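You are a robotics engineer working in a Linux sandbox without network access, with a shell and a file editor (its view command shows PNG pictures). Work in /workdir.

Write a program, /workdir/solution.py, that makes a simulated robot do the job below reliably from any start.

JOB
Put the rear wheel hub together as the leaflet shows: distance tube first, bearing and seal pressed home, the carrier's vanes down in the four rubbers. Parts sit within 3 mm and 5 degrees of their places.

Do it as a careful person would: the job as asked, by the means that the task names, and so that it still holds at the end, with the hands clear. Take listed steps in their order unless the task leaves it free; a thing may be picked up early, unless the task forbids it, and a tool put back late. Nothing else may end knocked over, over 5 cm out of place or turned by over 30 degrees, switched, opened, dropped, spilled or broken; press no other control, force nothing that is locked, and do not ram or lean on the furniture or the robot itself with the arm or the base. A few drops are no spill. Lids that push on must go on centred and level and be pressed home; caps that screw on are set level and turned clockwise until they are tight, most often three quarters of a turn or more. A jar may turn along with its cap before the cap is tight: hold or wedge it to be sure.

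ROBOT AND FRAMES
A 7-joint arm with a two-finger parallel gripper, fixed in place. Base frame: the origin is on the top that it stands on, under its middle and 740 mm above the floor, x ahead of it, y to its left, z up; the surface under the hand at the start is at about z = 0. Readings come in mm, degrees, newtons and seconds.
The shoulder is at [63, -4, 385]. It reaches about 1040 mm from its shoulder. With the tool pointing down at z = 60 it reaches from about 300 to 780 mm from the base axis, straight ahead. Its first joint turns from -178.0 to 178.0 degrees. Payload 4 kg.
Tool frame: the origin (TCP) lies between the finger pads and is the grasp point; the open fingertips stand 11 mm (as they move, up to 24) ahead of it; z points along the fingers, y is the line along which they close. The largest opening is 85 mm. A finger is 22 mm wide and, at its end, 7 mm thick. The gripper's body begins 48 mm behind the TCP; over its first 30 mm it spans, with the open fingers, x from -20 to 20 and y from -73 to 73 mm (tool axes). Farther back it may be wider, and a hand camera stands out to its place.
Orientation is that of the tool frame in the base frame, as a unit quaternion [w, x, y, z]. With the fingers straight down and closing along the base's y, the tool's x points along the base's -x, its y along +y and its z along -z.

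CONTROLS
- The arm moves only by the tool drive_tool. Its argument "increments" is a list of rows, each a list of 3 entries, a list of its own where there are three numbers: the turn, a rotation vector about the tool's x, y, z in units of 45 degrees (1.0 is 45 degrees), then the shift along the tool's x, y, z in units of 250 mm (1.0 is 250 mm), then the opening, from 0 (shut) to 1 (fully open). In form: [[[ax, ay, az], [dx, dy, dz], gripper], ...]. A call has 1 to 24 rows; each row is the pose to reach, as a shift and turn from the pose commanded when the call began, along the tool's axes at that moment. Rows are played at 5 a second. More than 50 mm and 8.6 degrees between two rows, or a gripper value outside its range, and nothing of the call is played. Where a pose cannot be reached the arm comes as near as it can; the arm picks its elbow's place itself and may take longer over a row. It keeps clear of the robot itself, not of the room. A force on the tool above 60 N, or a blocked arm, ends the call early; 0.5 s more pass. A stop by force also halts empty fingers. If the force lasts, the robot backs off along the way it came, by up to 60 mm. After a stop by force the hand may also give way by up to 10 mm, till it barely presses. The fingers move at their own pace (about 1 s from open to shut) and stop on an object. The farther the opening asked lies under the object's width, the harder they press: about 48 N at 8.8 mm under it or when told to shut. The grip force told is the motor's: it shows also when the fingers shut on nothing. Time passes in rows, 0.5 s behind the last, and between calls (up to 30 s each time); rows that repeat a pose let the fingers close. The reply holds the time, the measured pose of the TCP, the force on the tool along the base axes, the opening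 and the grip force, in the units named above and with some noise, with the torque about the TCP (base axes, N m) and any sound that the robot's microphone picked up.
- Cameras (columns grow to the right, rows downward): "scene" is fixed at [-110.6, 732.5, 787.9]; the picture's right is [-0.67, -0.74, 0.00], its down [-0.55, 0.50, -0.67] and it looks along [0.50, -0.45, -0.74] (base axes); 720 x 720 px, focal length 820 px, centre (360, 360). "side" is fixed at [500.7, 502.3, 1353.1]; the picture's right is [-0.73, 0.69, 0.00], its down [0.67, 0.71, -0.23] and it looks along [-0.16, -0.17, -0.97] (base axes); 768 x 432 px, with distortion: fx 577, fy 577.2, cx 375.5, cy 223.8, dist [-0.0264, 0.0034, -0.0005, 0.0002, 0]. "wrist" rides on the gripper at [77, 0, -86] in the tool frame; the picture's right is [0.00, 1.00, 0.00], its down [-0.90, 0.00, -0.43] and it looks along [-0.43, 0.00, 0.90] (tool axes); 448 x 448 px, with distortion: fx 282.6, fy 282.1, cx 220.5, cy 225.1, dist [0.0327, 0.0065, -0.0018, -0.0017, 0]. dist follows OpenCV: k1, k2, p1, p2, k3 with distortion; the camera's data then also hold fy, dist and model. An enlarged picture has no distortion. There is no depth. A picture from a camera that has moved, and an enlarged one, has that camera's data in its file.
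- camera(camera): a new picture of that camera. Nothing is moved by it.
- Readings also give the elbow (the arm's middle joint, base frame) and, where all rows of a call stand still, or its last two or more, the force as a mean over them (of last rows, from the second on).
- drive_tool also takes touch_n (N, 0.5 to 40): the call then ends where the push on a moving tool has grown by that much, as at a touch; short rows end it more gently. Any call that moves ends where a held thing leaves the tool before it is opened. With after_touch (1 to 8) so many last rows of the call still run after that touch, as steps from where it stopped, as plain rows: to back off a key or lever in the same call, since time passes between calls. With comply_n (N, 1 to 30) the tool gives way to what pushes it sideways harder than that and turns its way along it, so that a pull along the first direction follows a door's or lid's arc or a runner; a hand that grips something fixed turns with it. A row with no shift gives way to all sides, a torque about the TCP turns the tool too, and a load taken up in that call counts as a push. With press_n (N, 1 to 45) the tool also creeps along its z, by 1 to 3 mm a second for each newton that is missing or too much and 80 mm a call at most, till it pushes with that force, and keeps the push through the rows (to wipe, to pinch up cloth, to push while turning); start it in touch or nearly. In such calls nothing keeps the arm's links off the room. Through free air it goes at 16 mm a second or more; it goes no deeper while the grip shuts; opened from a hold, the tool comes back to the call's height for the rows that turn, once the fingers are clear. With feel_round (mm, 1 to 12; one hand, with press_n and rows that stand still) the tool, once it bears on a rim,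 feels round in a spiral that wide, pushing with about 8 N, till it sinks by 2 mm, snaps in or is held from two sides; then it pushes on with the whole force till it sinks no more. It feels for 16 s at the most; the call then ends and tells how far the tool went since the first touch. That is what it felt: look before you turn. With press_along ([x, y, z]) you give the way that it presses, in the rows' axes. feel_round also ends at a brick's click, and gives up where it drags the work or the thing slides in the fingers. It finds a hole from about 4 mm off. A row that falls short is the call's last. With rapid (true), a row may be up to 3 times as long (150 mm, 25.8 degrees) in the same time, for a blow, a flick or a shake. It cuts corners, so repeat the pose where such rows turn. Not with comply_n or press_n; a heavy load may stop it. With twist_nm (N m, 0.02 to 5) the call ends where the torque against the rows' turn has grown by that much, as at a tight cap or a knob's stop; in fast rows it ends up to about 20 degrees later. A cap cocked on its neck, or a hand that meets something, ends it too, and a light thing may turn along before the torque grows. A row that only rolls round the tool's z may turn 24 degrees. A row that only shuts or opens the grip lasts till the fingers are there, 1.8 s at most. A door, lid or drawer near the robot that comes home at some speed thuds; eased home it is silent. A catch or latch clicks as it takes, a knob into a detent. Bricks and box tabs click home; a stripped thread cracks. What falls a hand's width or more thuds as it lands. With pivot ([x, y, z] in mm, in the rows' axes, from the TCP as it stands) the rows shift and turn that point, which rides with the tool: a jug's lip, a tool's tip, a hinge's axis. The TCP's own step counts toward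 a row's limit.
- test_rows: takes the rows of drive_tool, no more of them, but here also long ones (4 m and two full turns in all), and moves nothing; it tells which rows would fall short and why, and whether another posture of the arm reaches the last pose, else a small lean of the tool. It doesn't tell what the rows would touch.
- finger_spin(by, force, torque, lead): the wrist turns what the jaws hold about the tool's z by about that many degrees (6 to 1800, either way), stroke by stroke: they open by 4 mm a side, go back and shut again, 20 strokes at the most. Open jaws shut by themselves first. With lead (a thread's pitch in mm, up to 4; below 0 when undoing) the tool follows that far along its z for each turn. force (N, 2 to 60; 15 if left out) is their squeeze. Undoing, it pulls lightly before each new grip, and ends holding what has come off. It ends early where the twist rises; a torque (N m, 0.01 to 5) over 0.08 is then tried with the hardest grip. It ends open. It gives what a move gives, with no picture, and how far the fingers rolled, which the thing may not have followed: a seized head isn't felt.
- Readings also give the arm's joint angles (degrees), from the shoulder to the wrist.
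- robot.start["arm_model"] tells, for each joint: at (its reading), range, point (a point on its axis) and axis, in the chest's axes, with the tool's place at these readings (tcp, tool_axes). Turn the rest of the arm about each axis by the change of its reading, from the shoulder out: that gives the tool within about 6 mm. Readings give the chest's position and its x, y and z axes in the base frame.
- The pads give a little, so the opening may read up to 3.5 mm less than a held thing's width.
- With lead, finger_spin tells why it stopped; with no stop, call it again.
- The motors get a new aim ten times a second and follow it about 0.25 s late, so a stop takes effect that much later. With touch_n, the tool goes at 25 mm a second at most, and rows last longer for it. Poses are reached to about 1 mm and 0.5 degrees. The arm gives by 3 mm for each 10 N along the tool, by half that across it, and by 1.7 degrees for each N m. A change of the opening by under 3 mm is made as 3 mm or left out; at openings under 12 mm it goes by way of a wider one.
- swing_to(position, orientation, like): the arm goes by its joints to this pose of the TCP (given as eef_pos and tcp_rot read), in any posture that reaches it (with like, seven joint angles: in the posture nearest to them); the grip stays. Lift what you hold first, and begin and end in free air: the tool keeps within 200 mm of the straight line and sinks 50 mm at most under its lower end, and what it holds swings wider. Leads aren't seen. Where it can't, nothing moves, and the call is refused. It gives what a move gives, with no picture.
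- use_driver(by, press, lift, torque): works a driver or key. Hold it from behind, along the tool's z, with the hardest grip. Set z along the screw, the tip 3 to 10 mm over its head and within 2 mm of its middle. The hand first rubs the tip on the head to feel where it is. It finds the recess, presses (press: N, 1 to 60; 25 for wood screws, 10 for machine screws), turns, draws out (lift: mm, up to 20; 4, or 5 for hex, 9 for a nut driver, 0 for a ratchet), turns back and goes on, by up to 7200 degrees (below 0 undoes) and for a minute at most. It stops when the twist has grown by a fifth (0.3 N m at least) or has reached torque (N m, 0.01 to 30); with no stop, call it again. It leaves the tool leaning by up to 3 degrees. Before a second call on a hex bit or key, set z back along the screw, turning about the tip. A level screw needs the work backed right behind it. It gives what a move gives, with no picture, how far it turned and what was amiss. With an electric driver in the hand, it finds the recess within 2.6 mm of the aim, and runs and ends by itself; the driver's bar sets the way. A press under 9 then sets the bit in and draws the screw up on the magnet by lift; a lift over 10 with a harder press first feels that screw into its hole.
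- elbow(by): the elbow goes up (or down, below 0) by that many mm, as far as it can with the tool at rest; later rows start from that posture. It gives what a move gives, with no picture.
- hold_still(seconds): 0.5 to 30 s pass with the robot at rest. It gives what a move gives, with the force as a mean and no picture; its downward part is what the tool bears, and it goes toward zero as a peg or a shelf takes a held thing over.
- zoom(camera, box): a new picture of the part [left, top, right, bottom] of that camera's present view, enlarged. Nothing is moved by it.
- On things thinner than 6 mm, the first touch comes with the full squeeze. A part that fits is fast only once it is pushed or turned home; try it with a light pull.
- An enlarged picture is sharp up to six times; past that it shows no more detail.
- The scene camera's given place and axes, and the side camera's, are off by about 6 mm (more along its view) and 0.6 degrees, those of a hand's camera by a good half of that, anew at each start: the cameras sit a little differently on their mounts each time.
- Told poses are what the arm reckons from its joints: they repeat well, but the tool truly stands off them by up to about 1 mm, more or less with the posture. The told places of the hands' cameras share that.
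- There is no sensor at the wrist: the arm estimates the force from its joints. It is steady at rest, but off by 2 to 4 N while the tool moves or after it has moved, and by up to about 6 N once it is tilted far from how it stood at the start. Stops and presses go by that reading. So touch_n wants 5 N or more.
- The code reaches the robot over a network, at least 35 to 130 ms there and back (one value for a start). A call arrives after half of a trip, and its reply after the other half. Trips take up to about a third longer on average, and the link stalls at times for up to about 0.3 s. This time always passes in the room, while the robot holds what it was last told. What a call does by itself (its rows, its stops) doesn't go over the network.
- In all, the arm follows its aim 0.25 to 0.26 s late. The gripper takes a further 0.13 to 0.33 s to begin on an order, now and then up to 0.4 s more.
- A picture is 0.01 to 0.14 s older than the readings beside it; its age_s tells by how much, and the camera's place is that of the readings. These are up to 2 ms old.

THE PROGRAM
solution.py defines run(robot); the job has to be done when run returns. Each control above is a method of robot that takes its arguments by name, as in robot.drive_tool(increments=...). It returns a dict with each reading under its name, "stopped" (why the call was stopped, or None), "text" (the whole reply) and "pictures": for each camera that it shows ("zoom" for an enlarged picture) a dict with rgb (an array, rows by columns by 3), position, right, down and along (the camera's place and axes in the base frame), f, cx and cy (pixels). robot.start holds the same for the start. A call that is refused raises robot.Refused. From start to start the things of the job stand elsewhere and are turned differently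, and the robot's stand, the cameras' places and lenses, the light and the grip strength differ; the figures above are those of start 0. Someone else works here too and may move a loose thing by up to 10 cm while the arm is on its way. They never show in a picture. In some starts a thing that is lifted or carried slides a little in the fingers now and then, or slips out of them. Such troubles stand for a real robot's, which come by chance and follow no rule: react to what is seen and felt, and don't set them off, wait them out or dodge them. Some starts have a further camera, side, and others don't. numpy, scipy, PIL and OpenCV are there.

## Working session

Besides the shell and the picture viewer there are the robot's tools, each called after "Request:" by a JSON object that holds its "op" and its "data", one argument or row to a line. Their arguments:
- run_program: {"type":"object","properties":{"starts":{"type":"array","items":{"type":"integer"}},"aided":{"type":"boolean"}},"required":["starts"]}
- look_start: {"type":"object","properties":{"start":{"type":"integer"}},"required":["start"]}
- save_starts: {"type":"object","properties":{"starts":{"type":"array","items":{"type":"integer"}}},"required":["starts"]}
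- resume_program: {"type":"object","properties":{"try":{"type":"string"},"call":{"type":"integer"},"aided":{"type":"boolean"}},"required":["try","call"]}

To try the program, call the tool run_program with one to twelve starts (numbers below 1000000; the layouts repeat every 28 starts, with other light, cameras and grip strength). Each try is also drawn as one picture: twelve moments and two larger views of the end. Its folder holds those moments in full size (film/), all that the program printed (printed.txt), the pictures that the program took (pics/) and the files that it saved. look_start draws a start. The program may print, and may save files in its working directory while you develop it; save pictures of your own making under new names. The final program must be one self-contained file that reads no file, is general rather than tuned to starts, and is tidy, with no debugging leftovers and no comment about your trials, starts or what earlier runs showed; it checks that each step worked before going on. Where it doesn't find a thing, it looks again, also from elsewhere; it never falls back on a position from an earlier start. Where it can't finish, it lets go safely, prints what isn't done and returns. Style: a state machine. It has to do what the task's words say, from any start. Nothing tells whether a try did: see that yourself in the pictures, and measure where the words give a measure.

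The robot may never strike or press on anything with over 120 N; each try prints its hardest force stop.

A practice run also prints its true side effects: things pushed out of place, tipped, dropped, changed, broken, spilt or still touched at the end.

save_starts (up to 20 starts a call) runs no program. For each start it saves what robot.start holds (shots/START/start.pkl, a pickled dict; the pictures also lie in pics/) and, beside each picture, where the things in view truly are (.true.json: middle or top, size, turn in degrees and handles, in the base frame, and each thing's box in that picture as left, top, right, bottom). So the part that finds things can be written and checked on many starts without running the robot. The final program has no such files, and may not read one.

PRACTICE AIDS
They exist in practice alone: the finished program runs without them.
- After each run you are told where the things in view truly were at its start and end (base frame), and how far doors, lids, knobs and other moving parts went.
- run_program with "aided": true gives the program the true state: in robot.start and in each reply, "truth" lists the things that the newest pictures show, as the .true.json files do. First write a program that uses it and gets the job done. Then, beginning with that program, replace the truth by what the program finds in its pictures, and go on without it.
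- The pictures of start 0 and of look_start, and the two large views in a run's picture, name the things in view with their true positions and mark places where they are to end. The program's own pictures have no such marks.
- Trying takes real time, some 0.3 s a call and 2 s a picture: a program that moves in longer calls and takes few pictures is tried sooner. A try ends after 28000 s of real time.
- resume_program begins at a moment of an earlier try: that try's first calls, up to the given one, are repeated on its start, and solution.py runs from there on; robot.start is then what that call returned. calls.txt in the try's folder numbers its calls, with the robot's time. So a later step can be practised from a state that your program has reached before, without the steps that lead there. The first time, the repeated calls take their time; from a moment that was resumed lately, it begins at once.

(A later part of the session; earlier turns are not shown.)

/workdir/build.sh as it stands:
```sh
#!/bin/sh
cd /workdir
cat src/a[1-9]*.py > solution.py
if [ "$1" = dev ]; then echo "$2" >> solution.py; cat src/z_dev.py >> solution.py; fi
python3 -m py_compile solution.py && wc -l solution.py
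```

```bash
cd /workdir && cat src/a6* src/a7*
```

```text
# ---------------------------------------------------------------- finding things on the bench

def level_grid(middle, half, grain, height):
    """Points of a level rectangle; columns go along x and rows along y."""
    x, y = np.meshgrid(*(at + np.arange(-side, side + grain / 2, grain)
                         for at, side in zip(middle, np.broadcast_to(half, 2))))
    return np.dstack([x, y, np.full_like(x, height)])


def tints(logs):
    """Green over red and blue over green, as logarithms."""
    return np.diff(blurred(logs, 0.9), axis=2)


def wood_tint(view):
    """The bench's tint in this camera, from the middle of a view of the working area."""
    points = level_grid(view.point_at(np.array(view.clear.shape) / 2, 0), 200, 4, 0)
    found = sample(tints(view.logs), view.project(points)).reshape(-1, 2)[view.sees(points)]
    warmth = found.sum(axis=1)
    return np.median(found[np.abs(warmth - np.percentile(warmth, 35)) < 0.1], axis=0)


def colours(view, wood):
    """Masks of the parts' colours and of the bare bench."""
    green, blue = np.moveaxis(tints(view.logs) - wood, -1, 0)
    light = blurred(view.logs.mean(axis=2), 0.9)
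    masks = {"grey": green + blue > 0.33,
             "red": (green < -0.2) & (blue - green > 0.27),
             "gold": (blue < -0.33) & (green > -0.3)}
    plain = ~(masks["grey"] | masks["red"] | masks["gold"])
    dark = np.percentile(light[plain] if plain.any() else light, 75) - light
    masks["black"] = (dark > 0.3) & (dark + 1.5 * (green + blue) > 0.8)
    masks["wood"] = plain & ~masks["black"]
    return {name: (mask * view.clear).astype(np.float32) for name, mask in masks.items()}


def spot_round(view, masks, part, middle, half):
    """Likely places of a round part, as (score, pose), by its rings and its colour."""
    grain = 2.0 if part.radius > 30 else 0.8
    points = level_grid(middle, half, 20, part.height).reshape(-1, 3)
    points = points[view.sees(points)]
    if len(points) < 4:
        return []
    middle = (points.max(axis=0) + points.min(axis=0)) / 2
    points = level_grid(middle, np.ptp(points[:, :2], axis=0) / 2 + 30, grain, part.height)
    pixels = view.project(points)
    soft = max(0.45 * grain * view.scale_at(middle), 0.4)
    field = edge_field(sample(blurred(view.logs, soft), pixels), 0.8)
    field *= sample(view.clear, pixels)[..., None]
    offsets = level_grid([0, 0], grain * round((part.radius + 18) / grain), grain, 0)
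    radius, angle = np.linalg.norm(offsets, axis=2), np.arctan2(offsets[..., 1], offsets[..., 0])

    def mean_over(image, weights, turn=1.0):
        return cv2.filter2D(image, -1, (turn * weights / weights.sum()).astype(np.float32),
                            borderType=cv2.BORDER_CONSTANT)

    def share(colour, inner, outer):
        return mean_over(sample(masks[colour], pixels), (radius >= inner) & (radius <= outer))

    rings = sum(np.exp(-((radius - ring) / (0.7 * grain)) ** 2) / ring
                for ring, z in part.rings if z == 0)
    score = (mean_over(field[..., 0], rings, np.cos(2 * angle))
             + mean_over(field[..., 1], rings, np.sin(2 * angle))).clip(0)
    score *= share(part.colour, *part.face)
    score *= (share("wood", part.radius + 6, part.radius + 18) / 0.45).clip(0.3, 1)
    peaks = (score == cv2.dilate(score, np.ones((15, 15)))) & (score > 0.15)
    return [(score[at], upright(points[at])) for at in zip(*np.nonzero(peaks))]


def silhouette_of(view, bodies, pose):
    mask = np.zeros(view.clear.shape, np.uint8)
    for hull in hulls_of(view, bodies, pose):
        cv2.fillConvexPoly(mask, np.round(hull * 16).astype(np.int32), 1, shift=4)
    return mask


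def blobs_of(view, masks, colour):
    """The patches of a colour that have bare bench round a good part of them."""
    scale = view.scale_at(view.point_at(np.array(view.clear.shape) / 2, 0))
    speck, gap, border = (np.ones((2 * int(reach * scale) + 1,) * 2) for reach in (1.2, 2.6, 8))
    mask = (masks[colour] > (masks["black"] if colour == "grey" else 0)).astype(np.uint8)
    if colour in ("black", "grey"):
        mask = cv2.morphologyEx(mask, cv2.MORPH_OPEN, speck)
    mask = cv2.morphologyEx(mask, cv2.MORPH_CLOSE, gap)
    for contour in cv2.findContours(mask, cv2.RETR_EXTERNAL, cv2.CHAIN_APPROX_SIMPLE)[0]:
        if 100 < cv2.contourArea(contour) / scale ** 2 < 9000:
            blob = cv2.drawContours(np.zeros_like(mask), [contour], 0, 1, cv2.FILLED)
            if masks["wood"][cv2.dilate(blob, border) > blob].mean() > 0.25:
                yield blob


def spot_blobs(view, masks, part, tip):
    """Likely poses of a part that is tipped so far, as (score, pose), by colour and shape."""
    def middle(blob):
        sums = cv2.moments(blob)
        return view.point_at(np.array([sums["m10"], sums["m01"]]) / sums["m00"], 12)

    found, area = [], cv2.countNonZero
    bodies = [TUBE_SHEEN] if part is TUBE else bodies_of(part)
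    for blob in blobs_of(view, masks, part.colour):
        place, trials = middle(blob), []
        for yaw in range(0, 360, 10):
            pose = upright([0, 0, 0], yaw) @ twist([0, 0, 0, 0, tip, 0])
            pose = shifted(pose, to_rest(part, pose, place))
            drawn = silhouette_of(view, bodies, pose)
            if 0.55 * area(drawn) < area(blob) < 1.7 * area(drawn):
                pose = shifted(pose, place - middle(drawn))
                drawn = silhouette_of(view, bodies, pose)
                trials.append(((2.5 * area(drawn & blob) / area(drawn | blob) - 1.5), pose))
        found += sorted(trials, key=lambda trial: trial[0])[-1:]
    return found


def with_bridge_placed(view, pose):
    """A rubber's pose or that of its twin turned over, by where a view along its slot is dark."""
    poses = pose, pose @ twist([0, 0, -RUBBER.height, 180, 0, 0])
    own, other = (silhouette_of(view, RUBBER_BODIES, each) for each in poses)
    bridges = [cv2.erode(a & (1 - b), np.ones((5, 5))) * view.clear > 0
               for a, b in ((own, other), (other, own))]
    if min(bridge.sum() for bridge in bridges) < 6 * view.scale_at(pose[:3, 3]) ** 2:
        return None
    return poses[np.argmin([np.median(view.logs[bridge, 0]) for bridge in bridges])]


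def spot(view, wood, parts, middle, half, fallen=()):
    """Likely poses of these parts round a point, as (score, part, pose).

    What a clear find covers is ruled out for the parts after it. The kinds
    in fallen are also looked for in the ways that they can lie.
    """
    masks, found = colours(view, wood), []
    free = view.clear.copy()

    def is_open(part, pose):
        point = middle_of(part, pose) if lean_of(pose) > 45 else pose[:3, 3]
        return (np.abs(point - middle)[:2].max() < half
                and sample(free, view.project(point[None, None]))[0, 0] > 0.5)

    for part in parts:
        places = (spot_blobs(view, masks, part, 0) if part is RUBBER
                  else spot_round(view, masks, part, middle, half))
        # A rubber that lies upside down has the shape of a standing one.
        found += [(score, part, pose) for tip in part.tips * (part in fallen)
                  if (part, tip) != (RUBBER, 180)
                  for score, pose in spot_blobs(view, masks, part, tip) if is_open(part, pose)]
        for score, pose in sorted(places, key=lambda place: -place[0]):
            if is_open(part, pose):
                found.append((score, part, pose))
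                if score > 0.4:
                    free[silhouette_of(view, bodies_of(part), pose) > 0] = 0
    return found


# ---------------------------------------------------------------- planning

PLATE = ((-90.0, 124.0), (-130.0, 219.0), (65.0, 108.0))    # the robot's base plate
POLE, POLE_RADIUS = np.array([-45.0, 170.0]), 25.0          # which stands on it
CAMERA_SLANT = 25.5     # between the wrist camera's view and the fingers
STRAY = 210.0           # this far from where parts stand, the hand is still clear of the walls
PITCHES = (0, 5, -5, 10, -10, 16, -16, 22, -22, 28, -28, 35, -35, 42, -42)
TIPPING_PITCHES = (-53, 37)     # a quarter turn apart, with the camera clear of the bench


class FreeSpace:
    """The room round a point that is seen to be free: all that lies before bare bench.

    Higher up, only the white and grey of leaflets and walls count as taken.
    """

    GRAIN, LAYER, LAYERS = 3.0, 10.0, 28

    def __init__(self, views, wood, middle, half, hub_shape, hub_top, without=None):
        self.points = level_grid(middle, half, self.GRAIN, 0)
        self.hub_bodies = [apply(hub_top, body) for body in bodies_of(hub_shape)]
        masks = []
        for view in views:
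            seen = colours(view, wood)
            masks.append(np.dstack([seen["wood"], view.clear - seen["grey"]]))
            if without:
                size = int(7 * view.scale_at(without[1][:3, 3])) | 1
                own = silhouette_of(view, bodies_of(without[0]), without[1])
                masks[-1][cv2.dilate(own, np.ones((size, size))) > 0] = 1
        free = self.solid_gaps(self.points) < 6
        gaps = []
        for z in self.LAYER * np.arange(self.LAYERS):
            for view, mask in zip(views, masks):
                free |= sample(mask, view.project(self.points + [0, 0, z]))[..., int(z > 65)] > 0.5
            taken = cv2.morphologyEx((~free).astype(np.uint8), cv2.MORPH_OPEN, np.ones((2, 2)))
            inside, outside = (cv2.distanceTransform(side, cv2.DIST_L2, 3)
                               for side in (taken, 1 - taken))
            gaps.append(np.minimum(outside - inside, 100) * self.GRAIN)
        self.gaps = np.array(gaps + [np.full(free.shape, 100 * self.GRAIN)])

    def solid_gaps(self, points):
        """Each point's distance from the things of known shape: the plate, its pole and the hub."""
        low, high = np.array(PLATE).T
        gaps = [np.maximum((low - points)[..., :2].max(axis=-1), (points - high).max(axis=-1)),
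                np.linalg.norm(points[..., :2] - POLE, axis=-1) - POLE_RADIUS]
        for body in self.hub_bodies:
            level = np.linalg.norm(points[..., :2] - body[:, :2].mean(axis=0), axis=-1)
            gaps.append(np.maximum(level - np.ptp(body[:, 0]) / 2, points[..., 2] - body[:, 2].max()))
        return np.min(gaps, axis=0)

    def seen_gaps(self, points):
        """Each point's level distance from whatever else may be there; below 0 it is inside."""
        cells = np.round((points - self.points[0, 0]) / [self.GRAIN, self.GRAIN, self.LAYER]
                         - [0, 0, 0.5]).astype(int)
        column, row, layer = np.moveaxis(cells.clip(0, np.array(self.gaps.shape[::-1]) - 1), -1, 0)
        return self.gaps[layer, row, column]

    def crowding(self, points):
        """The cost of putting the hand's points there. High up the map errs on the safe side."""
        gaps, low = self.seen_gaps(points), points[:, 2] < 65
        sure_gap = min(gaps[low].min(initial=99), self.solid_gaps(points).min())
        return (max(11 - sure_gap, 0) / 4) ** 2 + max(12 - gaps[~low].min(initial=99), 0) / 7


@dataclass(frozen=True)
class Grasp:
    yaw: float
    width: float            # the opening expected on the part
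    opening: float          # on the way in and out
    shut: float = 0.0       # the opening asked to hold it
    aside: float = 0.0      # from the part's middle to the TCP, along the closing direction
    direct: bool = False    # whether the part can go into the hub in this grip
    pitch: float = 0.0
    tipping: float = 0.0    # the change of pitch before the part is set down again

    def tool(self, part, pose):
        """The tool's pose on a resting part."""
        rotation, slope = pointing_down(self.yaw, self.pitch), np.sin(np.radians(abs(self.pitch)))
        middle = middle_of(part, pose)
        # A pitched finger goes off centre, to keep its lower corner above the bench.
        if not stands(pose):
            across, depth = np.clip(13 - (middle[2] - 2.5) / max(slope, 0.01), 0, 8), middle[2] + 4
        elif part is RUBBER:
            across, depth = 0, part.depth + FINGER_HALF_WIDTH * slope
        else:
            across, depth = min(abs(self.pitch) / 4, 5), part.depth
        height = max(2 * middle[2] - depth, 2.5 + (FINGER_HALF_WIDTH - across) * slope)
        offset = [-across * np.sign(self.pitch), self.aside, -fingertip(self.width)]
        return pose_of([*middle[:2], height] + rotation @ offset, rotation)

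    def tipped(self, pose):
        """The part's pose after the tipping, but for a shift."""
        axis = unit(self.yaw + 90.0)
        return pose_of(pose[:3, 3], rotation_of(self.tipping * axis) @ pose[:3, :3])


def grips_of(part, pose):
    """The ways that plumb fingers can close on a resting part, and whether each can tip it."""
    lying = lean_of(pose) > 45
    if part is RUBBER:
        yaw = heading(pose[:, 1]) + 90
        wide = Grasp(0, RUBBER_LENGTH, WIDEST, RUBBER_LENGTH - 8)
    else:
        yaw = heading(pose[:, 2 if lying else 0])
        # Squashed from outside, the seal can be moved but not put in.
        wide = (Grasp(0, 21, 46, 21) if part is SEAL
                else Grasp(0, part.width, part.width + 13, direct=True))
    for turn in range(0, 360, 180 if lying or part is RUBBER else 15):
        yield replace(wide, yaw=yaw + turn), True
        if lying:
            yield Grasp(yaw + turn + 90, part.height, part.height + 14), False
        elif part is RUBBER:
            aside = RUBBER_WAIST * np.sign(unit(yaw + turn) @ pose[:3, 0])
            yield Grasp(yaw + turn + 90, part.width, 37, aside=aside, direct=True), False
        elif part is SEAL and stands(pose):
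            for aside in (-12.5, 12.5):
                yield Grasp(yaw + turn, part.width, 18, aside=aside, direct=True), False


def grasps_of(part, pose):
    """All the ways to take a resting part."""
    for grip, tips in grips_of(part, pose):
        for pitch in PITCHES:
            direct = grip.direct and stands(pose) and abs(pitch) <= part.most_pitch
            if direct or not (part is SEAL and grip.aside):
                yield replace(grip, pitch=pitch, direct=direct)
        for first, last in (TIPPING_PITCHES, TIPPING_PITCHES[::-1]) if tips else ():
            grasp = replace(grip, pitch=first, tipping=last - first, direct=False)
            if tips_needed(part, grasp.tipped(pose)) < tips_needed(part, pose):
                yield grasp


def effort(arm, space, tool, opening, most):
    """The cost of a pose of the hand by its reach and its room; only reckoned up to a limit."""
    cost = arm.strain(tool, raised(tool, 30))
    return cost + (cost < most and space.crowding(apply(tool, hand_points(opening))))


def choose_grasp(arm, space, part, pose, further_cost):
    """The cheapest grasp, or None if none is within reach."""
    best, least = None, np.inf
    for grasp in grasps_of(part, pose):
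        tool = grasp.tool(part, pose)
        cost = (abs(grasp.pitch) / 9 + 3 * (not grasp.direct)
                + 12 * tips_needed(part, grasp.tipped(pose)))
        if cost < least:
            cost += effort(arm, space, tool, grasp.opening, least - cost)
        if cost < least:
            cost += further_cost(grasp, inverse(tool) @ pose)
        if cost < least:
            best, least = grasp, cost
    return best


def choose_parking(arm, space, part, grasp, held, places):
    """The pose in which a held part is easiest to set down and to take anew, or None."""
    best, least = None, np.inf
    for (place, room), yaw in itertools.product(places, range(0, 360, 20)):
        tool = pose_of([0, 0, 0], pointing_down(yaw, grasp.pitch + grasp.tipping))
        tool = shifted(tool, to_rest(part, tool @ held, place))
        pose, cost = tool @ held, max(55 - room, 0) / 12
        if cost < least:
            cost += effort(arm, space, tool, grasp.opening, least - cost)
        if cost < least and tips_needed(part, pose):
            cost += min(effort(arm, space, again.tool(part, pose), again.opening, least - cost)
                        for again in grasps_of(part, pose) if again.tipping)
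        elif cost < least:
            cost += 2 * arm.strain(pose_of([*place[:2], 20], pointing_down(heading(place))))
        if cost < least:
            fingers = apply(tool, finger_corners(grasp.width))[:, 2].min()
            best, least = raised(pose, max(1.5 - fingers, 0)), cost
    return best


def choose_placing(arm, places, held):
    """Of the poses that a held part may be put in, the easiest, as (strain, key)."""
    tools = {key: place @ inverse(held) for key, place in places.items()}
    return min((arm.strain(tool, raised(tool, 40)), key) for key, tool in tools.items())


def outside(point, places):
    """How far a point lies outside the convex hull of some places."""
    hull = cv2.convexHull(np.array(places, np.float32)[:, :2].copy())
    return -cv2.pointPolygonTest(hull, point[:2].tolist(), True)


def viewpoint(arm, target, slant, safe_places, yaws=None):
    """A pose from which the wrist camera sees a point at about this slant from above."""
    best, least = None, np.inf
    if yaws is None:
        spins = (0, 35, -35, 70, -70) + (100, -100) * (slant == 0)
        yaws = heading(target - SHOULDER) + np.array(spins)
    for yaw, pitch, off in itertools.product(yaws, range(-40, 41, 5), (-10, 0, 8)):
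        angle = CAMERA_SLANT + pitch + off
        rotation = pointing_down(yaw, pitch)
        camera = rotation @ [77, 0, -86]
        back = (SAFE_HEIGHT + camera[2] - target[2]) * np.tan(np.radians(angle))
        place = target + unit(yaw) * back - camera
        tool = pose_of([*place[:2], SAFE_HEIGHT], rotation)
        cost = ((abs(angle) - slant) / 8) ** 2 + (pitch / 30) ** 2 + (off / 15) ** 2
        if cost < least:
            stray = max(outside(point, safe_places) for point in (place, wrist_of(tool) + SHOULDER))
            cost += arm.strain(tool) + (max(stray - 150, 0) / 15) ** 2 if stray < STRAY else np.inf
        if cost < least:
            best, least = tool, cost
    if best is None:
        raise Setback("a place is out of sight")
    return best
```

```bash
cd /workdir && cat src/a8*
```

```text
# ---------------------------------------------------------------- keeping track of the bench

SPOTTING_ORDER = (CARRIER, RUBBER, SEAL, COLLAR, BEARING, TUBE)
WORKING_RADIUS = 600.0      # the job's parts lie this near to the hub
QUARTERS = ((0, 0), (0, 1), (1, 0), (1, 1))
# Spin, TCP height, pitch and the hub's x and y in the tool frame.
CALIBRATION_VIEWS = ((0, 200, 0, 0, 0), (0, 125, 0, 0, 0), (90, 125, 0, 0, 0), (90, 190, 0, 45, 50),
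                     (-90, 190, 0, 45, -50), (-90, 125, 0, 0, 0), (0, 150, -22, 0, 0))


class Bench:
    """What is known of the hub and of the loose parts, and the looks that find it out."""

    def __init__(self, arm, eyes):
        self.arm, self.eyes = arm, eyes
        self.shape = HUB
        self.hub = upright([*arm.pose[:2, 3], HUB.height])  # its x points into a pocket
        self.wood = {}
        self.leads = []         # likely places of loose parts, as (score, part, pose)
        self.trodden = [self.hub[:2, 3]]    # places where the bench is known to be
        self.fallen = {}        # kinds of part that may have fallen over, and near where
        self.views = []

    @property
    def top(self):
        """The hub's pose at the height of its present top."""
        return raised(self.hub, self.shape.height - HUB.height)

    def look_from(self, target, slant, size, yaws=None):
        self.arm.travel(viewpoint(self.arm, target[:3, 3], slant, self.trodden, yaws))
        return self.eyes.wrist(target[:3, 3], size)

    def stations(self):
        """Places to look from: the hub, then a ring round it."""
        outwards = heading(self.hub[:3, 3] - SHOULDER)
        ring = [shifted(self.hub, 270 * unit(outwards + turn)) for turn in range(30, 390, 60)]
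        return [self.hub] + [place for place in ring if apart(place, pose_of(SHOULDER)) > 200
                             and abs(heading(place[:3, 3] - SHOULDER)) < LEFTMOST]

    # The hub

    def find_hub(self, shapes):
        """Spots the hub in either camera and confirms it from close by."""
        for station in [None] + self.stations():
            views = [] if station is None else [self.look_from(station, 15, 700)]
            for view in [self.eyes.scene()] + views:
                found = spot(view, wood_tint(view), shapes, self.hub[:3, 3], 800)
                for _, self.shape, lead in [find for find in found if find[0] > 0.3][:2]:
                    if self.confirm_hub(lead):
                        return
        raise Setback("the hub is nowhere to be seen")

    def confirm_hub(self, lead):
        self.trodden.append(lead[:2, 3])
        view = self.look_from(lead, 20, 420)
        wood = wood_tint(view)
        for score, _, top in spot(view, wood, [self.shape], lead[:3, 3], 140)[:1]:
            if score > 0.3:
                self.hub = pose_of([*top[:2, 3], HUB.height], self.hub[:3, :3])
                self.wood.setdefault("wrist", wood)
                return True
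        return False

    def calibrate_cameras(self):
        """Finds the wrist camera's true mount from views of the hub, then the scene camera's shift."""
        views, hubs = [], []
        outwards = heading(self.hub[:3, 3] - SHOULDER)
        for spin, height, pitch, x, y in CALIBRATION_VIEWS:
            rotation = pointing_down(outwards + spin, pitch)
            tool = pose_of([*self.hub[:2, 3], height] - rotation @ [x, y, 0], rotation)
            if self.arm.strain(tool) < 10:
                self.arm.travel(tool, 125 if views else SAFE_HEIGHT)
                views.append(self.eyes.wrist(self.hub[:3, 3], 150))
                hub, score = fit_hub_freely(views[-1], self.hub)
                if score < 0.4:
                    raise Setback("the hub is not where it was")
                hubs.append(hub)
        mount, middle = calibrate(views, hubs, self.eyes.told_mount)
        self.hub = upright(middle)
        for view in views:
            view.eye = view.tool @ mount
        if len(views) < 4 or max(apart(fit_standing(view, HUB, self.hub, 3)[0], self.hub)
                                 for view in views) > 0.9:
            raise Setback("the views of the hub do not agree")
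        self.eyes.mount = mount

    def refit_hub(self, view, slack):
        """Updates the hub's pose from a close view; tells whether the hub is in it."""
        top, score = fit_standing(view, self.shape, self.top, slack)
        if score < 0.36:
            return False
        if self.shape is HUB:
            turned, score = fit_turn(view, RIBS, top)
            if score > 0.4:
                top = turned
        self.hub = raised(top, HUB.height - self.shape.height)
        return True

    def view_hub(self, shapes):
        """A view straight down on the hub, wherever it stands and whichever shape it has now."""
        for _ in range(2):
            view = self.look_from(self.top, 0, 190)
            for self.shape in shapes:
                if self.refit_hub(view, 8):
                    return view
            self.find_hub(shapes)
        raise Setback("the hub cannot be made out")

    def seats(self, part):
        """The poses that a part may have in the finished hub."""
        turns = range(0, 360, 90 if part in (RUBBER, CARRIER) else 15)
        offset = pose_of([POCKET_RADIUS * (part is RUBBER), 0, part.home - HUB.height])
        return [self.hub @ upright([0, 0, 0], turn) @ offset for turn in turns]

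    def filled_pockets(self, view):
        """Which pockets look dark from above, beside the hub's rim."""
        def light(pose, points):
            return np.median(sample(view.logs.mean(axis=2), view.project(apply(pose, points))[None]))

        rim = light(self.hub, ring_outline(59.5, 0)[:, 0])
        lobe = ring_outline(6, 0, (1, 17))[:, 0]
        return {index for index, seat in enumerate(self.seats(RUBBER))
                if max(light(seat, lobe), light(seat, lobe * [1, -1, 1])) < rim - 0.8}

    def shows_in_hub(self, view, part):
        """Whether a round part shows on the hub's axis, at about its height."""
        seat = self.seats(part)[0]
        pose, score = fit_standing(view, part, seat, 2)
        return score > 0.68 and apart(pose, seat) < 2.5

    # The loose parts

    def note(self, view, camera, middle, half):
        """Adds what a view shows to the leads, and returns those finds, best first."""
        clear = view.clear.copy()
        view.hide_part(self.shape, self.top)
        view.hide(box_corners(*PLATE))
        found = spot(view, self.wood[camera], SPOTTING_ORDER, middle[:3, 3], half, self.fallen)
        view.clear = clear
        found = [find for find in found if find[0] > 0.24
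                 and HUB.radius < apart(find[2], self.hub) < WORKING_RADIUS]
        self.trodden += [pose[:2, 3] for score, _, pose in found if score > 0.62 and stands(pose)
                         and outside(pose[:, 3], self.trodden) > 1]
        found = [find for find in found if outside(find[2][:, 3], self.trodden) < STRAY + 50]
        self.leads += found
        return sorted(found, key=lambda find: -find[0])

    def survey(self, station):
        """Looks over the bench with both cameras."""
        self.note(self.look_from(station, 15, 700), "wrist", station, 400)
        view = self.eyes.scene()
        wood = self.wood.setdefault("scene", wood_tint(view))
        for score, _, top in spot(view, wood, [self.shape], self.hub[:3, 3], 50)[:1]:
            self.eyes.scene_shift += (score > 0.35) * (self.top - top)[:3, 3]
        for quarter in QUARTERS:
            self.note(self.eyes.scene(quarter), "scene", self.hub, WORKING_RADIUS)
            if station is not self.hub:
                self.note(self.eyes.wrist(quarter), "wrist", station, 400)

    def forget(self, place, part=None):
        self.leads = [lead for lead in self.leads
                      if apart(lead[2], place) > 30 or part not in (None, lead[1])]

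    def fit(self, view, part, guess, slack):
        """Fits a part by its edges, or a fallen round one by its patch of colour."""
        if part is RUBBER or stands(guess):
            return fit_standing(view, part, guess, slack)
        tip = 90 if lean_of(guess) > 45 else 180
        fits = [(pose, score) for score, pose in spot_blobs(
                    view, colours(view, self.wood["wrist"]), part, tip)
                if np.linalg.norm(middle_of(part, pose) - middle_of(part, guess)) < slack + 3]
        return max(fits, key=lambda fit: fit[1], default=(guess, 0))

    def measure(self, part, guess, slack):
        """A resting part's exact pose as seen from where the hand is, and its score."""
        view = self.eyes.wrist(middle_of(part, guess), max(2 * part.radius, part.height) + 50)
        pose, score = self.fit(view, part, guess, slack)
        if part is CARRIER:
            pose, nuts = fit_turn(view, NUTS, pose)
            score = min(score + 0.15, nuts + 0.1)
        return pose, score

    def confirm(self, part, lead):
        """The exact pose of the part at a lead, or None if it is not there."""
        self.views = [self.look_from(lead, CAMERA_SLANT, 340)]
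        guesses = [pose for _, kind, pose in self.note(self.views[0], "wrist", lead, 165)
                   if kind is part and np.linalg.norm(
                       middle_of(part, pose) - middle_of(part, lead)) < 35]
        fits = sorted((self.measure(part, guess, 6) for guess in guesses[:4]),
                      key=lambda fit: -fit[1])
        for pose, score in fits:
            if score > 0.55 and stands(pose) and not (part is RUBBER and part in self.fallen):
                return pose
        fits = [(pose, score) for pose, score in fits if score > 0.3]
        return self.confirm_fallen(part, fits) if fits and part in self.fallen else None

    def confirm_fallen(self, part, fits):
        """Decides by a second view how a part lies: for a rubber along its slot, else from above."""
        middle = pose_of(middle_of(part, fits[0][0]))
        along_slot = heading(fits[0][0][:, 1]) + np.array([-90, 90])
        view = (self.look_from(middle, CAMERA_SLANT, 120, along_slot) if part is RUBBER
                else self.look_from(middle, 0, 120))
        refits = [(*self.fit(view, part, pose, 4), score) for pose, score in fits]
        pose, *scores = max(refits, key=lambda refit: sum(refit[1:]))
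        if np.mean(scores) < (0.55 if part is RUBBER else 0.4):
            return None
        return with_bridge_placed(view, pose) if part is RUBBER else pose

    def find(self, part):
        """Follows the leads to a part, and surveys the bench anew when they run out."""
        dismissed = []
        for station in [None, *self.fallen.get(part, ()), *self.stations()]:
            if station is not None:
                self.survey(station)
            for _ in range(4):
                leads = [(score - apart(pose, self.hub) / 3000, pose)
                         for score, kind, pose in self.leads
                         if kind is part and all(apart(pose, other) > 30 for other in dismissed)]
                if not leads:
                    break
                _, lead = max(leads, key=lambda lead: lead[0])
                dismissed.append(lead)
                self.forget(lead, part)
                pose = self.confirm(part, lead)
                if pose is not None:
                    self.trodden += [pose[:2, 3]] * int(stands(pose))
                    return pose
        self.fallen.setdefault(part, [])
        raise Setback(f"the {part.name} is nowhere to be seen")

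    def room_round(self, part, pose):
        """The free room round a part that has just been found; a fallen one needs more."""
        if stands(pose):
            self.views.append(self.look_from(pose, 0, 380))
        else:
            along = 90 * unit(next(grips_of(part, pose))[0].yaw)
            self.views += [self.look_from(shifted(pose, side * along), 0, 700) for side in (-1, 1)]
        return FreeSpace(self.views, self.wood["wrist"], pose[:3, 3], 180 if stands(pose) else 290,
                         self.shape, self.top, without=(part, pose))

    def room_to_park(self, part, pose):
        """The free room round the hub, and the places in it for a part, as (point, room)."""
        between = shifted(self.hub, 150 * unit(heading((pose - self.hub)[:, 3])))
        views = self.views + [self.look_from(target, 0, 700) for target in (between, self.hub)]
        space = FreeSpace(views, self.wood["wrist"], self.hub[:3, 3], 450, self.shape, self.top,
                          without=(part, pose))
        points = level_grid(self.hub[:3, 3], 300, 25, 0).reshape(-1, 3)
        points = points[[outside(point, self.trodden) < 10 for point in points]]
        room = np.minimum(space.seen_gaps(points), space.solid_gaps(points) - 15) - part.radius
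        return space, [(points[index], room[index])
                       for index in np.argsort(-room) if room[index] > 10]
```

```bash
cd /workdir && cat src/a9* src/z_dev.py; cat t/sb.sh
```

```text
# ---------------------------------------------------------------- the state machine

MOST_SETBACKS = 8           # for each part
MOST_PARKINGS = 12
HEAVY_REACH = 805.0         # farther out the shoulder cannot lift the carrier


class Job:
    """Each state is a method that returns the next state."""

    def __init__(self, robot):
        self.arm = Arm(robot)
        self.eyes = Eyes(robot, self.arm)
        self.bench = Bench(self.arm, self.eyes)
        self.troubles = (Setback, robot.Refused)
        self.todo = list(LEAFLET_ORDER)
        self.calibrated = False
        self.setbacks = 0
        self.place = None       # where the part stands on the bench
        self.grasp = None
        self.held = None        # the part's pose in the tool frame
        self.parking = None     # where to stand the part, to take it anew
        self.seat = 0           # which of the part's seats it goes into
        self.grip_setbacks = 0
        self.parkings = 0
        self.over_hub = False   # whether the part may have been left in the hub
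        self.pressed = False
        self.pockets = set()    # those whose rubbers are pressed home

    @property
    def part(self):
        return self.todo[0]

    def run(self):
        state = self.find_hub
        while state:
            try:
                state = state()
            except self.troubles as trouble:
                print(f"Setback with the {self.part.name}: {trouble}.")
                self.setbacks += 1
                state = (self.recover if self.setbacks <= MOST_SETBACKS else
                         self.give_up if state != self.give_up else None)
        missing = ", ".join(part.name for part in self.todo)
        print(f"Not done: {missing}." if missing else "The hub is put together.")

    def find_hub(self):
        self.arm.rise(SAFE_HEIGHT)
        self.bench.find_hub([HUB])
        return self.calibrate

    def calibrate(self):
        self.bench.calibrate_cameras()
        self.calibrated = True
        return self.inspect_hub

    def inspect_hub(self):
        """Sees from above whether the present part is in the hub."""
        shapes = ([HUB, CAPPED_HUB] if self.part is CARRIER
                  else [HUB] if CARRIER in self.todo else [CAPPED_HUB])
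        view = self.bench.view_hub(shapes)
        if self.part is CARRIER:
            inside = self.bench.shape is CAPPED_HUB
        elif self.part is RUBBER:
            fresh = self.bench.filled_pockets(view) - self.pockets
            if fresh and self.seat not in fresh:
                self.seat, self.pressed = min(fresh), False
            inside = bool(fresh)
        else:
            inside = self.over_hub and self.bench.shows_in_hub(view, self.part)
        if inside:
            return self.tick_off if self.pressed else self.press_home
        if self.pressed:
            self.pressed = False
            raise Setback("it does not show in its seat")
        return self.find_part

    def tick_off(self):
        part = self.todo.pop(0)
        print(f"The {part.name} is in its place.")
        if part is RUBBER:
            self.pockets.add(self.seat)
        self.setbacks, self.parkings, self.over_hub, self.pressed = 0, 0, False, False
        return self.find_part if self.todo else self.withdraw

    def find_part(self):
        self.arm.opening = WIDEST
        self.place = self.bench.find(self.part)
        self.over_hub, self.grip_setbacks = False, 0
        return self.plan_grasp

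    def open_seats(self):
        return {index: seat for index, seat in enumerate(self.bench.seats(self.part))
                if self.part is not RUBBER or index not in self.pockets}

    def plan_grasp(self):
        """Chooses how to take the part, and where to stand it if that grip cannot put it in."""
        def placing_cost(grasp, held):
            return choose_placing(self.arm, self.open_seats(), held)[0] if grasp.direct else 0

        space = self.bench.room_round(self.part, self.place)
        self.grasp = choose_grasp(self.arm, space, self.part, self.place, placing_cost)
        if self.grasp is None:
            raise Setback("it is out of reach")
        self.parking = None
        return self.approach if self.grasp.direct else self.plan_parking

    def plan_parking(self):
        held = inverse(self.grasp.tool(self.part, self.place)) @ self.place
        space, places = self.bench.room_to_park(self.part, self.place)
        self.parking = choose_parking(self.arm, space, self.part, self.grasp, held, places)
        if self.parking is None:
            raise Setback("there is no room to take it anew")
        return self.approach

    def approach(self):
        """Brings the open fingers round the part, looking again on the way down."""
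        arm, part = self.arm, self.part
        top = 2 * middle_of(part, self.place)[2]

        def over_part(gap):
            tool = self.grasp.tool(part, self.place)
            return raised(tool, top + gap - apply(tool, finger_corners(arm.opening))[:, 2].min())

        gaps = (max(72 - top, 20), 8)
        arm.opening = self.grasp.opening
        arm.travel(over_part(gaps[0]))
        for gap in gaps:
            if gap != gaps[0] and arm.lower(over_part(gap)[2, 3]) > 3:
                raise Setback("the hand met something on the way down")
            place, score = self.bench.measure(part, self.place, 5)
            if score < (0.42 if stands(place) else 0.1):
                raise Setback("it is no longer where it was")
            if stands(place):
                self.place = place
            arm.settle(over_part(gap))
        if arm.lower(self.grasp.tool(part, self.place)[2, 3]) > 2:
            raise Setback("the fingers met something beside it")
        return self.take

    def take(self):
        self.arm.grip(self.grasp.shut)
        self.held = inverse(self.arm.pose) @ self.place
        self.arm.load = self.grasp.width
        self.arm.check_hold()
        self.bench.forget(self.place)
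        too_far = np.hypot(*self.arm.pose[:2, 3]) - HEAVY_REACH
        if self.part is CARRIER and too_far > 0:
            inwards = too_far * unit(heading(-self.arm.pose[:, 3]))
            self.arm.move(raised(shifted(self.arm.aim, inwards), 3), step=6)
        self.arm.lift(15, step=8)
        return self.carry

    def look_in_hand(self, size):
        """Updates how the part is held; returns the view, with the part hidden."""
        view = self.eyes.wrist((self.arm.pose @ self.held)[:3, 3] - [0, 0, self.part.height / 3], size)
        pose, score = fit_held(view, self.part, view.tool @ self.held)
        if score < 0.3:
            raise Setback("it cannot be made out in the hand")
        self.held = inverse(view.tool) @ pose
        view.hide_part(self.part, pose)
        return view

    def carry(self):
        self.arm.rise(CARRY_HEIGHT)
        if self.parking is not None:
            return self.park
        self.look_in_hand(2 * self.part.radius + 50)
        strain, self.seat = choose_placing(self.arm, self.open_seats(), self.held)
        if not np.isfinite(strain):
            raise Setback("the hand cannot bring it to its seat")
        return self.align

    def tool_at(self, top):
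        """The tool's pose that has the part over its seat, with its top at this height."""
        return raised(self.bench.seats(self.part)[self.seat], top - self.part.home) @ inverse(self.held)

    def align(self):
        """Sees the part and the hub in one picture and brings the one over the other."""
        arm, part = self.arm, self.part
        self.over_hub = True
        hover = max(part.entry, RUBBER.home * bool(self.pockets)) + part.height + 8
        # The carrier would hide the hub, so the hub is seen from beside it.
        tool = self.tool_at(hover + 12)
        back = (65 - self.grasp.pitch) * (part is CARRIER)
        arm.travel(shifted(tool, -back * unit(heading(tool[:, 0]))), CARRY_HEIGHT)
        if part is CARRIER:
            view = self.eyes.wrist(self.bench.hub[:3, 3], 170)
            view.hide_part(part, view.tool @ self.held)
            if not self.bench.refit_hub(view, 5):
                raise Setback("the hub is not where it was")
        for _ in range(4):
            arm.settle(self.tool_at(hover))
            view = self.look_in_hand(2 * part.radius + 90)
            if part is not CARRIER and not self.bench.refit_hub(view, 4):
                raise Setback("the hub is not where it was")
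            if apart(self.tool_at(hover), arm.pose) < 1.4:
                arm.settle(self.tool_at(hover))
                return self.insert
        raise Setback("it does not come to rest over its seat")

    def insert(self):
        """Lowers the part as far as the fingers can follow it."""
        arm, part = self.arm, self.part
        finger_drop = -apply(inverse(self.held), finger_corners(arm.width))[:, 2].min()
        top = max(part.home - 1, part.entry + 0.8 + finger_drop)
        height = self.tool_at(top)[2, 3]
        left = arm.lower(height, touch=part.push)
        if left > 1.5 and not arm.stopped:
            left = arm.lower(height, touch=part.push)
        if left > 1.8 and top + left - part.height > part.entry - 1.5:
            raise Setback("it does not go into its seat")
        return self.let_go

    def release(self):
        self.arm.load = None
        self.arm.grip(min(self.grasp.opening, self.grasp.width + 8))
        self.arm.lift(self.part.depth + 12)

    def let_go(self):
        self.release()
        return self.press_home

    def park(self):
        """Stands the part on the bench, to take it anew."""
        tool = self.parking @ inverse(self.held)
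        self.arm.travel(raised(tool, 65), SAFE_HEIGHT if self.grasp.tipping else CARRY_HEIGHT)
        if self.arm.lower(tool[2, 3] - 3) > 11:
            raise Setback("something is in the way on the bench")
        self.release()
        self.bench.leads.append((1.0, self.part, self.parking))
        self.over_hub = False
        self.parkings += 1
        return self.inspect_hub if self.parkings < MOST_PARKINGS else self.give_up

    def press_home(self):
        """Presses on the part with the fingertips, harder till it is at its height or snaps."""
        arm, part = self.arm, self.part
        seat = self.bench.seats(part)[self.seat if part is RUBBER else 0]
        tip = fingertip(part.press_opening)
        yaws = (heading(seat[:, 0]) + np.array([-90, 90]) if part is RUBBER
                else tilt_and_yaw(arm.aim)[1] + np.arange(0, 360, 30))
        tools = [pose_of(seat[:3, 3] + [0, 0, tip + 32], pointing_down(yaw)) for yaw in yaws]
        tool = min(tools, key=lambda tool: arm.strain(tool)
                   + np.linalg.norm(tool[:3, 0] - arm.aim[:3, 0]))
        arm.rise(tool[2, 3])
        arm.opening = part.press_opening
        arm.move(tool)
        arm.settle(tool)
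        arm.heard = ""
        if arm.lower(part.home + tip - 4.5) < 2:
            self.over_hub = False
            raise Setback("the fingers do not feel it in its seat")
        for force in part.press_forces:
            proud = arm.press(force) - tip - part.home
            if "snap" in arm.heard or (proud < 1 and not part.snaps):
                break
        arm.lift(25)
        if proud > (2 if "snap" in arm.heard else 0.7 if part.snaps else 1.5):
            raise Setback(f"it stands {proud:.1f} mm proud")
        self.pressed = True
        return self.inspect_hub

    def recover(self):
        """Goes on with a part that is still held; else clears the hand and looks anew."""
        self.arm.grip(self.arm.opening)
        if self.arm.holding:
            self.grip_setbacks += 1
            if self.grip_setbacks > 1:
                self.parking = self.place
            return self.carry
        if self.arm.load is not None:
            self.bench.fallen[self.part] = [upright([*self.arm.pose[:2, 3], 0])]
        self.arm.load = None
        self.arm.grip(max(self.arm.opening, self.arm.width + 6))
        self.arm.rise(SAFE_HEIGHT)
        return self.inspect_hub if self.calibrated else self.find_hub

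    def give_up(self):
        """Stands a held part where it came from and clears the hand."""
        if self.arm.holding:
            tool = self.place @ inverse(self.held)
            self.arm.travel(raised(tool, 70), CARRY_HEIGHT)
            self.arm.lower(tool[2, 3] - 1)
            self.release()
        self.arm.load = None
        return self.withdraw

    def withdraw(self):
        self.arm.rise(SAFE_HEIGHT)


def run(robot):
    Job(robot).run()


# ================= development only
import pickle, time, traceback
from PIL import Image
np.set_printoptions(suppress=True, linewidth=200, precision=1)
DEV = dict(clock=0, truth=[], n=0, log=open('log.txt', 'w'), views=[], ids={})
def L(*a):
    print('%6.1f' % DEV['clock'], *a, file=DEV['log'], flush=True)
def P(p): return '%s y%.1f l%.1f' % (p[:3, 3], heading(p[:, 0]), lean_of(p))
def _truth(part, pose):
    T = [t for t in DEV['truth'] if t['name'].split()[-1] == part.name.split()[-1]]
    if not T: return ''
    c = apply(pose, [0, 0, -part.height / 2])
    t = min(T, key=lambda t: np.linalg.norm(c - t['centre']))
    return 'err %s yaw %s tilt %s' % (c - t['centre'], t['yaw'], t['tilt'])
def _save(view, outline, pose, tag):
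    im = view.rgb.copy()
    for u in np.int32(np.round(view.project(apply(pose, outline[:, 0])))):
        if 0 <= u[0] < im.shape[1] and 0 <= u[1] < im.shape[0]: im[u[1], u[0]] = (0, 255, 0)
    DEV['n'] += 1
    Image.fromarray(im).save('f%03d_%s.jpg' % (DEV['n'], tag), quality=92)
    DEV['views'].append(dict(n=DEV['n'], tag=tag, pic=DEV['ids'][id(view.rgb)][0], f=view.focal, c=view.centre, eye=view.eye, tool=view.tool, pose=pose, w=DEV.get('w'), truth=DEV['truth']))
    return 'f%03d' % DEV['n']
def _wrap_fit(name):
    f = globals()[name]
    def g(view, part, pose, *a):
        r = f(view, part, pose, *a)
        if name == 'fit_turn':
            L('   turn %.1f s%.2f' % (heading(r[0][:, 0]), r[1]))
        else:
            L('  ', name, part.name, P(r[0]), 'moved', (r[0] - pose)[:3, 3], 's%.2f' % r[1], _truth(part, r[0]),
              _save(view, outline_of(part, view, r[0]), r[0], name[4:] + '_' + part.name.split()[-1]))
        return r
    globals()[name] = g
for _n in ('fit_standing', 'fit_held', 'fit_turn'): _wrap_fit(_n)
def _wrap(cls, name, show):
    f = getattr(cls, name)
    def g(self, *a, **k):
        r = f(self, *a, **k); L('  ', name, show(self, r, *a)); return r
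    g.__name__ = name
    setattr(cls, name, g)
_wrap(Arm, 'lower', lambda s, r, *a: 'left %.1f push %.1f at %s off %s %s' % (r, s.push, s.pose[:3, 3], (s.pose - DEV.get('goal', s.pose))[:2, 3], s.stopped[:30]))
_drive = Arm.drive
def _dr(self, path, **k):
    r = _drive(self, path, **k); DEV.setdefault('trace', []).append('%s>%s' % ((self.aim - path[-1] * 0)[:3, 3], (self.pose - self.aim)[:3, 3])); return r
Arm.drive = _dr
_settle = Arm.settle
def _se(self, goal, *a, **k):
    DEV['trace'] = []; DEV['goal'] = goal; _settle(self, goal, *a, **k); None
Arm.settle = _se
_wrap(Arm, 'settle', lambda s, r, g, *a: 'res %s %s' % ((g - s.pose)[:3, 3], vector_of(g[:3, :3] @ s.pose[:3, :3].T)))
_wrap(Arm, 'press', lambda s, r, *a: '%s z %.1f push %.1f %s %s' % (a, r, s.push, s.heard[:40].strip(), s.stopped[:60]))
_wrap(Arm, 'grip', lambda s, r, *a: '%s w %.1f f %.0f %s' % (a, s.width, s.squeeze, s.stopped[:60]))
_wrap(Arm, 'travel', lambda s, r, *a: '%s q %s' % (P(s.pose), np.round(s.joints).astype(int)))
_wrap(Bench, 'note', lambda s, r, *a: '%s %s' % (a[1], [(k.name.split()[-1][:4], round(float(c), 2), int(p[0, 3]), int(p[1, 3])) for c, k, p in r[:9]]))
_bfit = Bench.fit
def _bf(self, view, part, guess, slack):
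    r = _bfit(self, view, part, guess, slack)
    if not (part is RUBBER or stands(guess)):
        L('   blob', part.name, middle_of(part, r[0]), 'up', r[0][:3, 2], 's%.2f' % r[1], _truth(part, r[0]), _save(view, outline_of(part, view, r[0]), r[0], 'blob_' + part.name.split()[-1]))
    return r
Bench.fit = _bf
def _pockets(s, r, view):
    light = lambda pose, pts: np.median(sample(view.logs.mean(axis=2), view.project(apply(pose, pts))[None]))
    lobe = ring_outline(6, 0, (1, 17))[:, 0]; rim = light(s.hub, ring_outline(59.5, 0)[:, 0])
    return '%s %s' % (r, [(round(float(light(q, lobe) - rim), 2), round(float(light(q, lobe * [1, -1, 1]) - rim), 2)) for q in s.seats(RUBBER)])
_wrap(Bench, 'filled_pockets', _pockets)
_cg = choose_grasp
def choose_grasp(arm, space, part, pose, *a):
    t0 = time.time(); g = _cg(arm, space, part, pose, *a)
    if g:
        pts = apply(g.tool(part, pose), hand_points(g.opening)); c = space.seen_gaps(pts); low = pts[:, 2] < 65
        L('   grasp yaw %.0f pitch %d tipping %d w %.0f aside %.0f direct %d t%.1f' % (g.yaw, g.pitch, g.tipping, g.width, g.aside, g.direct, time.time() - t0), 'gaps %.0f %.0f solid %.0f' % (c[low].min(initial=99), c[~low].min(initial=99), space.solid_gaps(pts).min()))
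    return g
_cp = choose_parking
def choose_parking(arm, space, part, grasp, held, places):
    t0 = time.time(); p = _cp(arm, space, part, grasp, held, places)
    if p is not None:
        tool = p @ inverse(held); pts = apply(tool, hand_points(grasp.opening)); c = space.seen_gaps(pts); low = pts[:, 2] < 65
        L('   parking', middle_of(part, p), 'up', p[:3, 2], 'of', len(places), 'strain %.1f t%.1f' % (arm.strain(tool), time.time() - t0), 'gaps %.0f %.0f solid %.0f' % (c[low].min(initial=99), c[~low].min(initial=99), space.solid_gaps(pts).min()))
    return p
_wb = with_bridge_placed
def with_bridge_placed(view, pose):
    r = _wb(view, pose)
    own, other = (silhouette_of(view, RUBBER_BODIES, e) for e in (pose, pose @ twist([0, 0, -28, 180, 0, 0])))
    B = [cv2.erode(a & (1 - b), np.ones((5, 5))) > 0 for a, b in ((own, other), (other, own))]
    L('   bridge', None if r is None else r[:3, 2], [(int(b.sum()), round(float(np.median(view.logs[b, 0])), 2) if b.any() else 0) for b in B]); return r
def _state(name):
    f = getattr(Job, name)
    def g(self):
        L(name.upper(), self.todo[0].name if self.todo else '', 'call', DEV.get('calls'))
        try: return f(self)
        except self.troubles as e:
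            L('!! SETBACK', e); raise
    g.__name__ = name
    setattr(Job, name, g)
for _n, _f in list(vars(Job).items()):
    if callable(_f) and _f.__code__.co_argcount == 1 and _n not in ('run', 'holding', 'open_seats', 'release'): _state(_n)
try: DROPS
except NameError: DROPS = {}
_carry = Job.carry
def carry(self):
    name = self.part.name.split()[-1]; arm = self.arm
    rng = DEV.setdefault('rng', np.random.default_rng(int(abs(self.bench.hub[0, 3]) * 1000)))
    if self.parking is None and DROPS.get(name) and rng.random() < (0.6 if name == 'rubber' and not SCATTER else 1):
        lean = DROPS[name].pop(0)
        arm.rise(rng.uniform(110, 170))
        try: arm.move(arm.aim @ twist([0, 0, 0, *(lean * unit(rng.choice([90., 270.]) + rng.uniform(-25, 25)))]))
        except Setback: pass
        shut = arm.opening; arm.grip(arm.width + 14); arm.grip(shut); L('   DROPPED', name)
        print('  dropped', name); raise Setback('dropped')
    return _carry(self)
Job.carry = carry
try: SCATTER
except NameError: SCATTER = None
if SCATTER:
    MOST_SETBACKS = 4
    _init, _pg, _conf = Job.__init__, Job.plan_grasp, Bench.confirm
    def init(self, robot):
        _init(self, robot); self.todo = [dict(tube=TUBE, collar=COLLAR, seal=SEAL, rubber=RUBBER, bearing=BEARING)[n] for n, _ in SCATTER] + [CARRIER]
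        DEV['leans'] = [l for _, l in SCATTER]; DEV['others'] = []; arm_drop(self)
    def arm_drop(self):
        DROPS.clear(); DEV['others'] = []; DEV['sure'] = True
        if DEV['leans']: DROPS[self.part.name.split()[-1]] = [DEV['leans'].pop(0)]
    def next_part(self):
        self.todo.pop(0); self.setbacks = self.parkings = 0; self.bench.fallen = {}; arm_drop(self)
        return self.find_part if self.part is not CARRIER else self.withdraw
    def plan_grasp(self):
        if not any(DROPS.values()) and stands(self.place):
            L('   UP AGAIN', self.part.name, _truth(self.part, self.place)); return next_part(self)
        if any(DROPS.values()): DEV['others'] = [t for t in DEV['all'].values() if np.linalg.norm(t - self.place[:2, 3]) > 15]
        return _pg(self)
    def confirm(self, part, lead):
        if part is RUBBER and not any(DROPS.values()) and any(np.linalg.norm(t - lead[:2, 3]) < 25 for t in DEV['others']): return None
        return _conf(self, part, lead)
    _gu = Job.give_up
    def give_up(self):
        L('   GAVE UP', self.part.name); _gu(self); return next_part(self)
    Job.__init__, Job.plan_grasp, Bench.confirm, Job.give_up = init, plan_grasp, confirm, give_up
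class Spy:
    def __init__(self, robot): self._r = robot
    def __getattr__(self, name):
        f = getattr(self._r, name)
        if name in ('start', 'Refused'): return f
        def g(**k):
            r = f(**k); DEV['clock'] = r.get('clock', DEV['clock']); DEV['calls'] = DEV.get('calls', 0) + 1; DEV['w'] = r.get('grip_width') or DEV.get('w', 85)
            if name in ('zoom', 'camera'):
                DEV['truth'] = r.get('truth') or []; DEV['pics'] = DEV.get('pics', 0) + 1
                for t in DEV['truth']:
                    if 'rubber' in t['name']: DEV.setdefault('all', {})[tuple(t['centre'][:2])] = np.array(t['centre'][:2])
                for p in r['pictures'].values(): DEV['ids'][id(p['rgb'])] = (DEV['pics'], p['rgb'])
            h = r.get('text', '').partition('heard:')[2].strip()
            if h or (r.get('stopped') and 'touch_n' not in k): L('   ~', name, 'heard', h[:50], 'stop', r.get('stopped'), 'w', r.get('grip_width'), r.get('eef_pos'))
            return r
        return g
_print = print
def print(*a, **k):
    if 'file' in k or not str(a[0]).startswith(('The ', 'Setback with', '  dropped')) or 'put together' in str(a[0]): _print(*a, **k)
def run(robot):
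    t0 = time.time()
    try: Job(Spy(robot)).run()
    except Exception: L(traceback.format_exc()); print(traceback.format_exc()[-700:])
    print('clock %.0f calls %d pics %d real %.0f' % (DEV['clock'], DEV['calls'], DEV['pics'], time.time() - t0))
    pickle.dump(DEV['views'], open('views.pkl', 'wb'))
#!/bin/sh
# setbacks and handling of a batch
for f in /workdir/runs/$1*/log.txt; do echo "== $(basename $(dirname $f))"; grep -E "SETBACK|DROPPED|UP AGAIN|GAVE UP|tipping -?90|direct 0|parking|bridge|Traceback|Error" $f | sed 's/  */ /g; s/!! SETBACK/!!/; s/aside [-0-9]* //' | cut -c1-130 | head -${2:-40}; done
```

```bash
cd /workdir && ./build.sh dev && rm -rf /tmp/src_024 && cp -r src /tmp/src_024
```

```text
1822 solution.py
```

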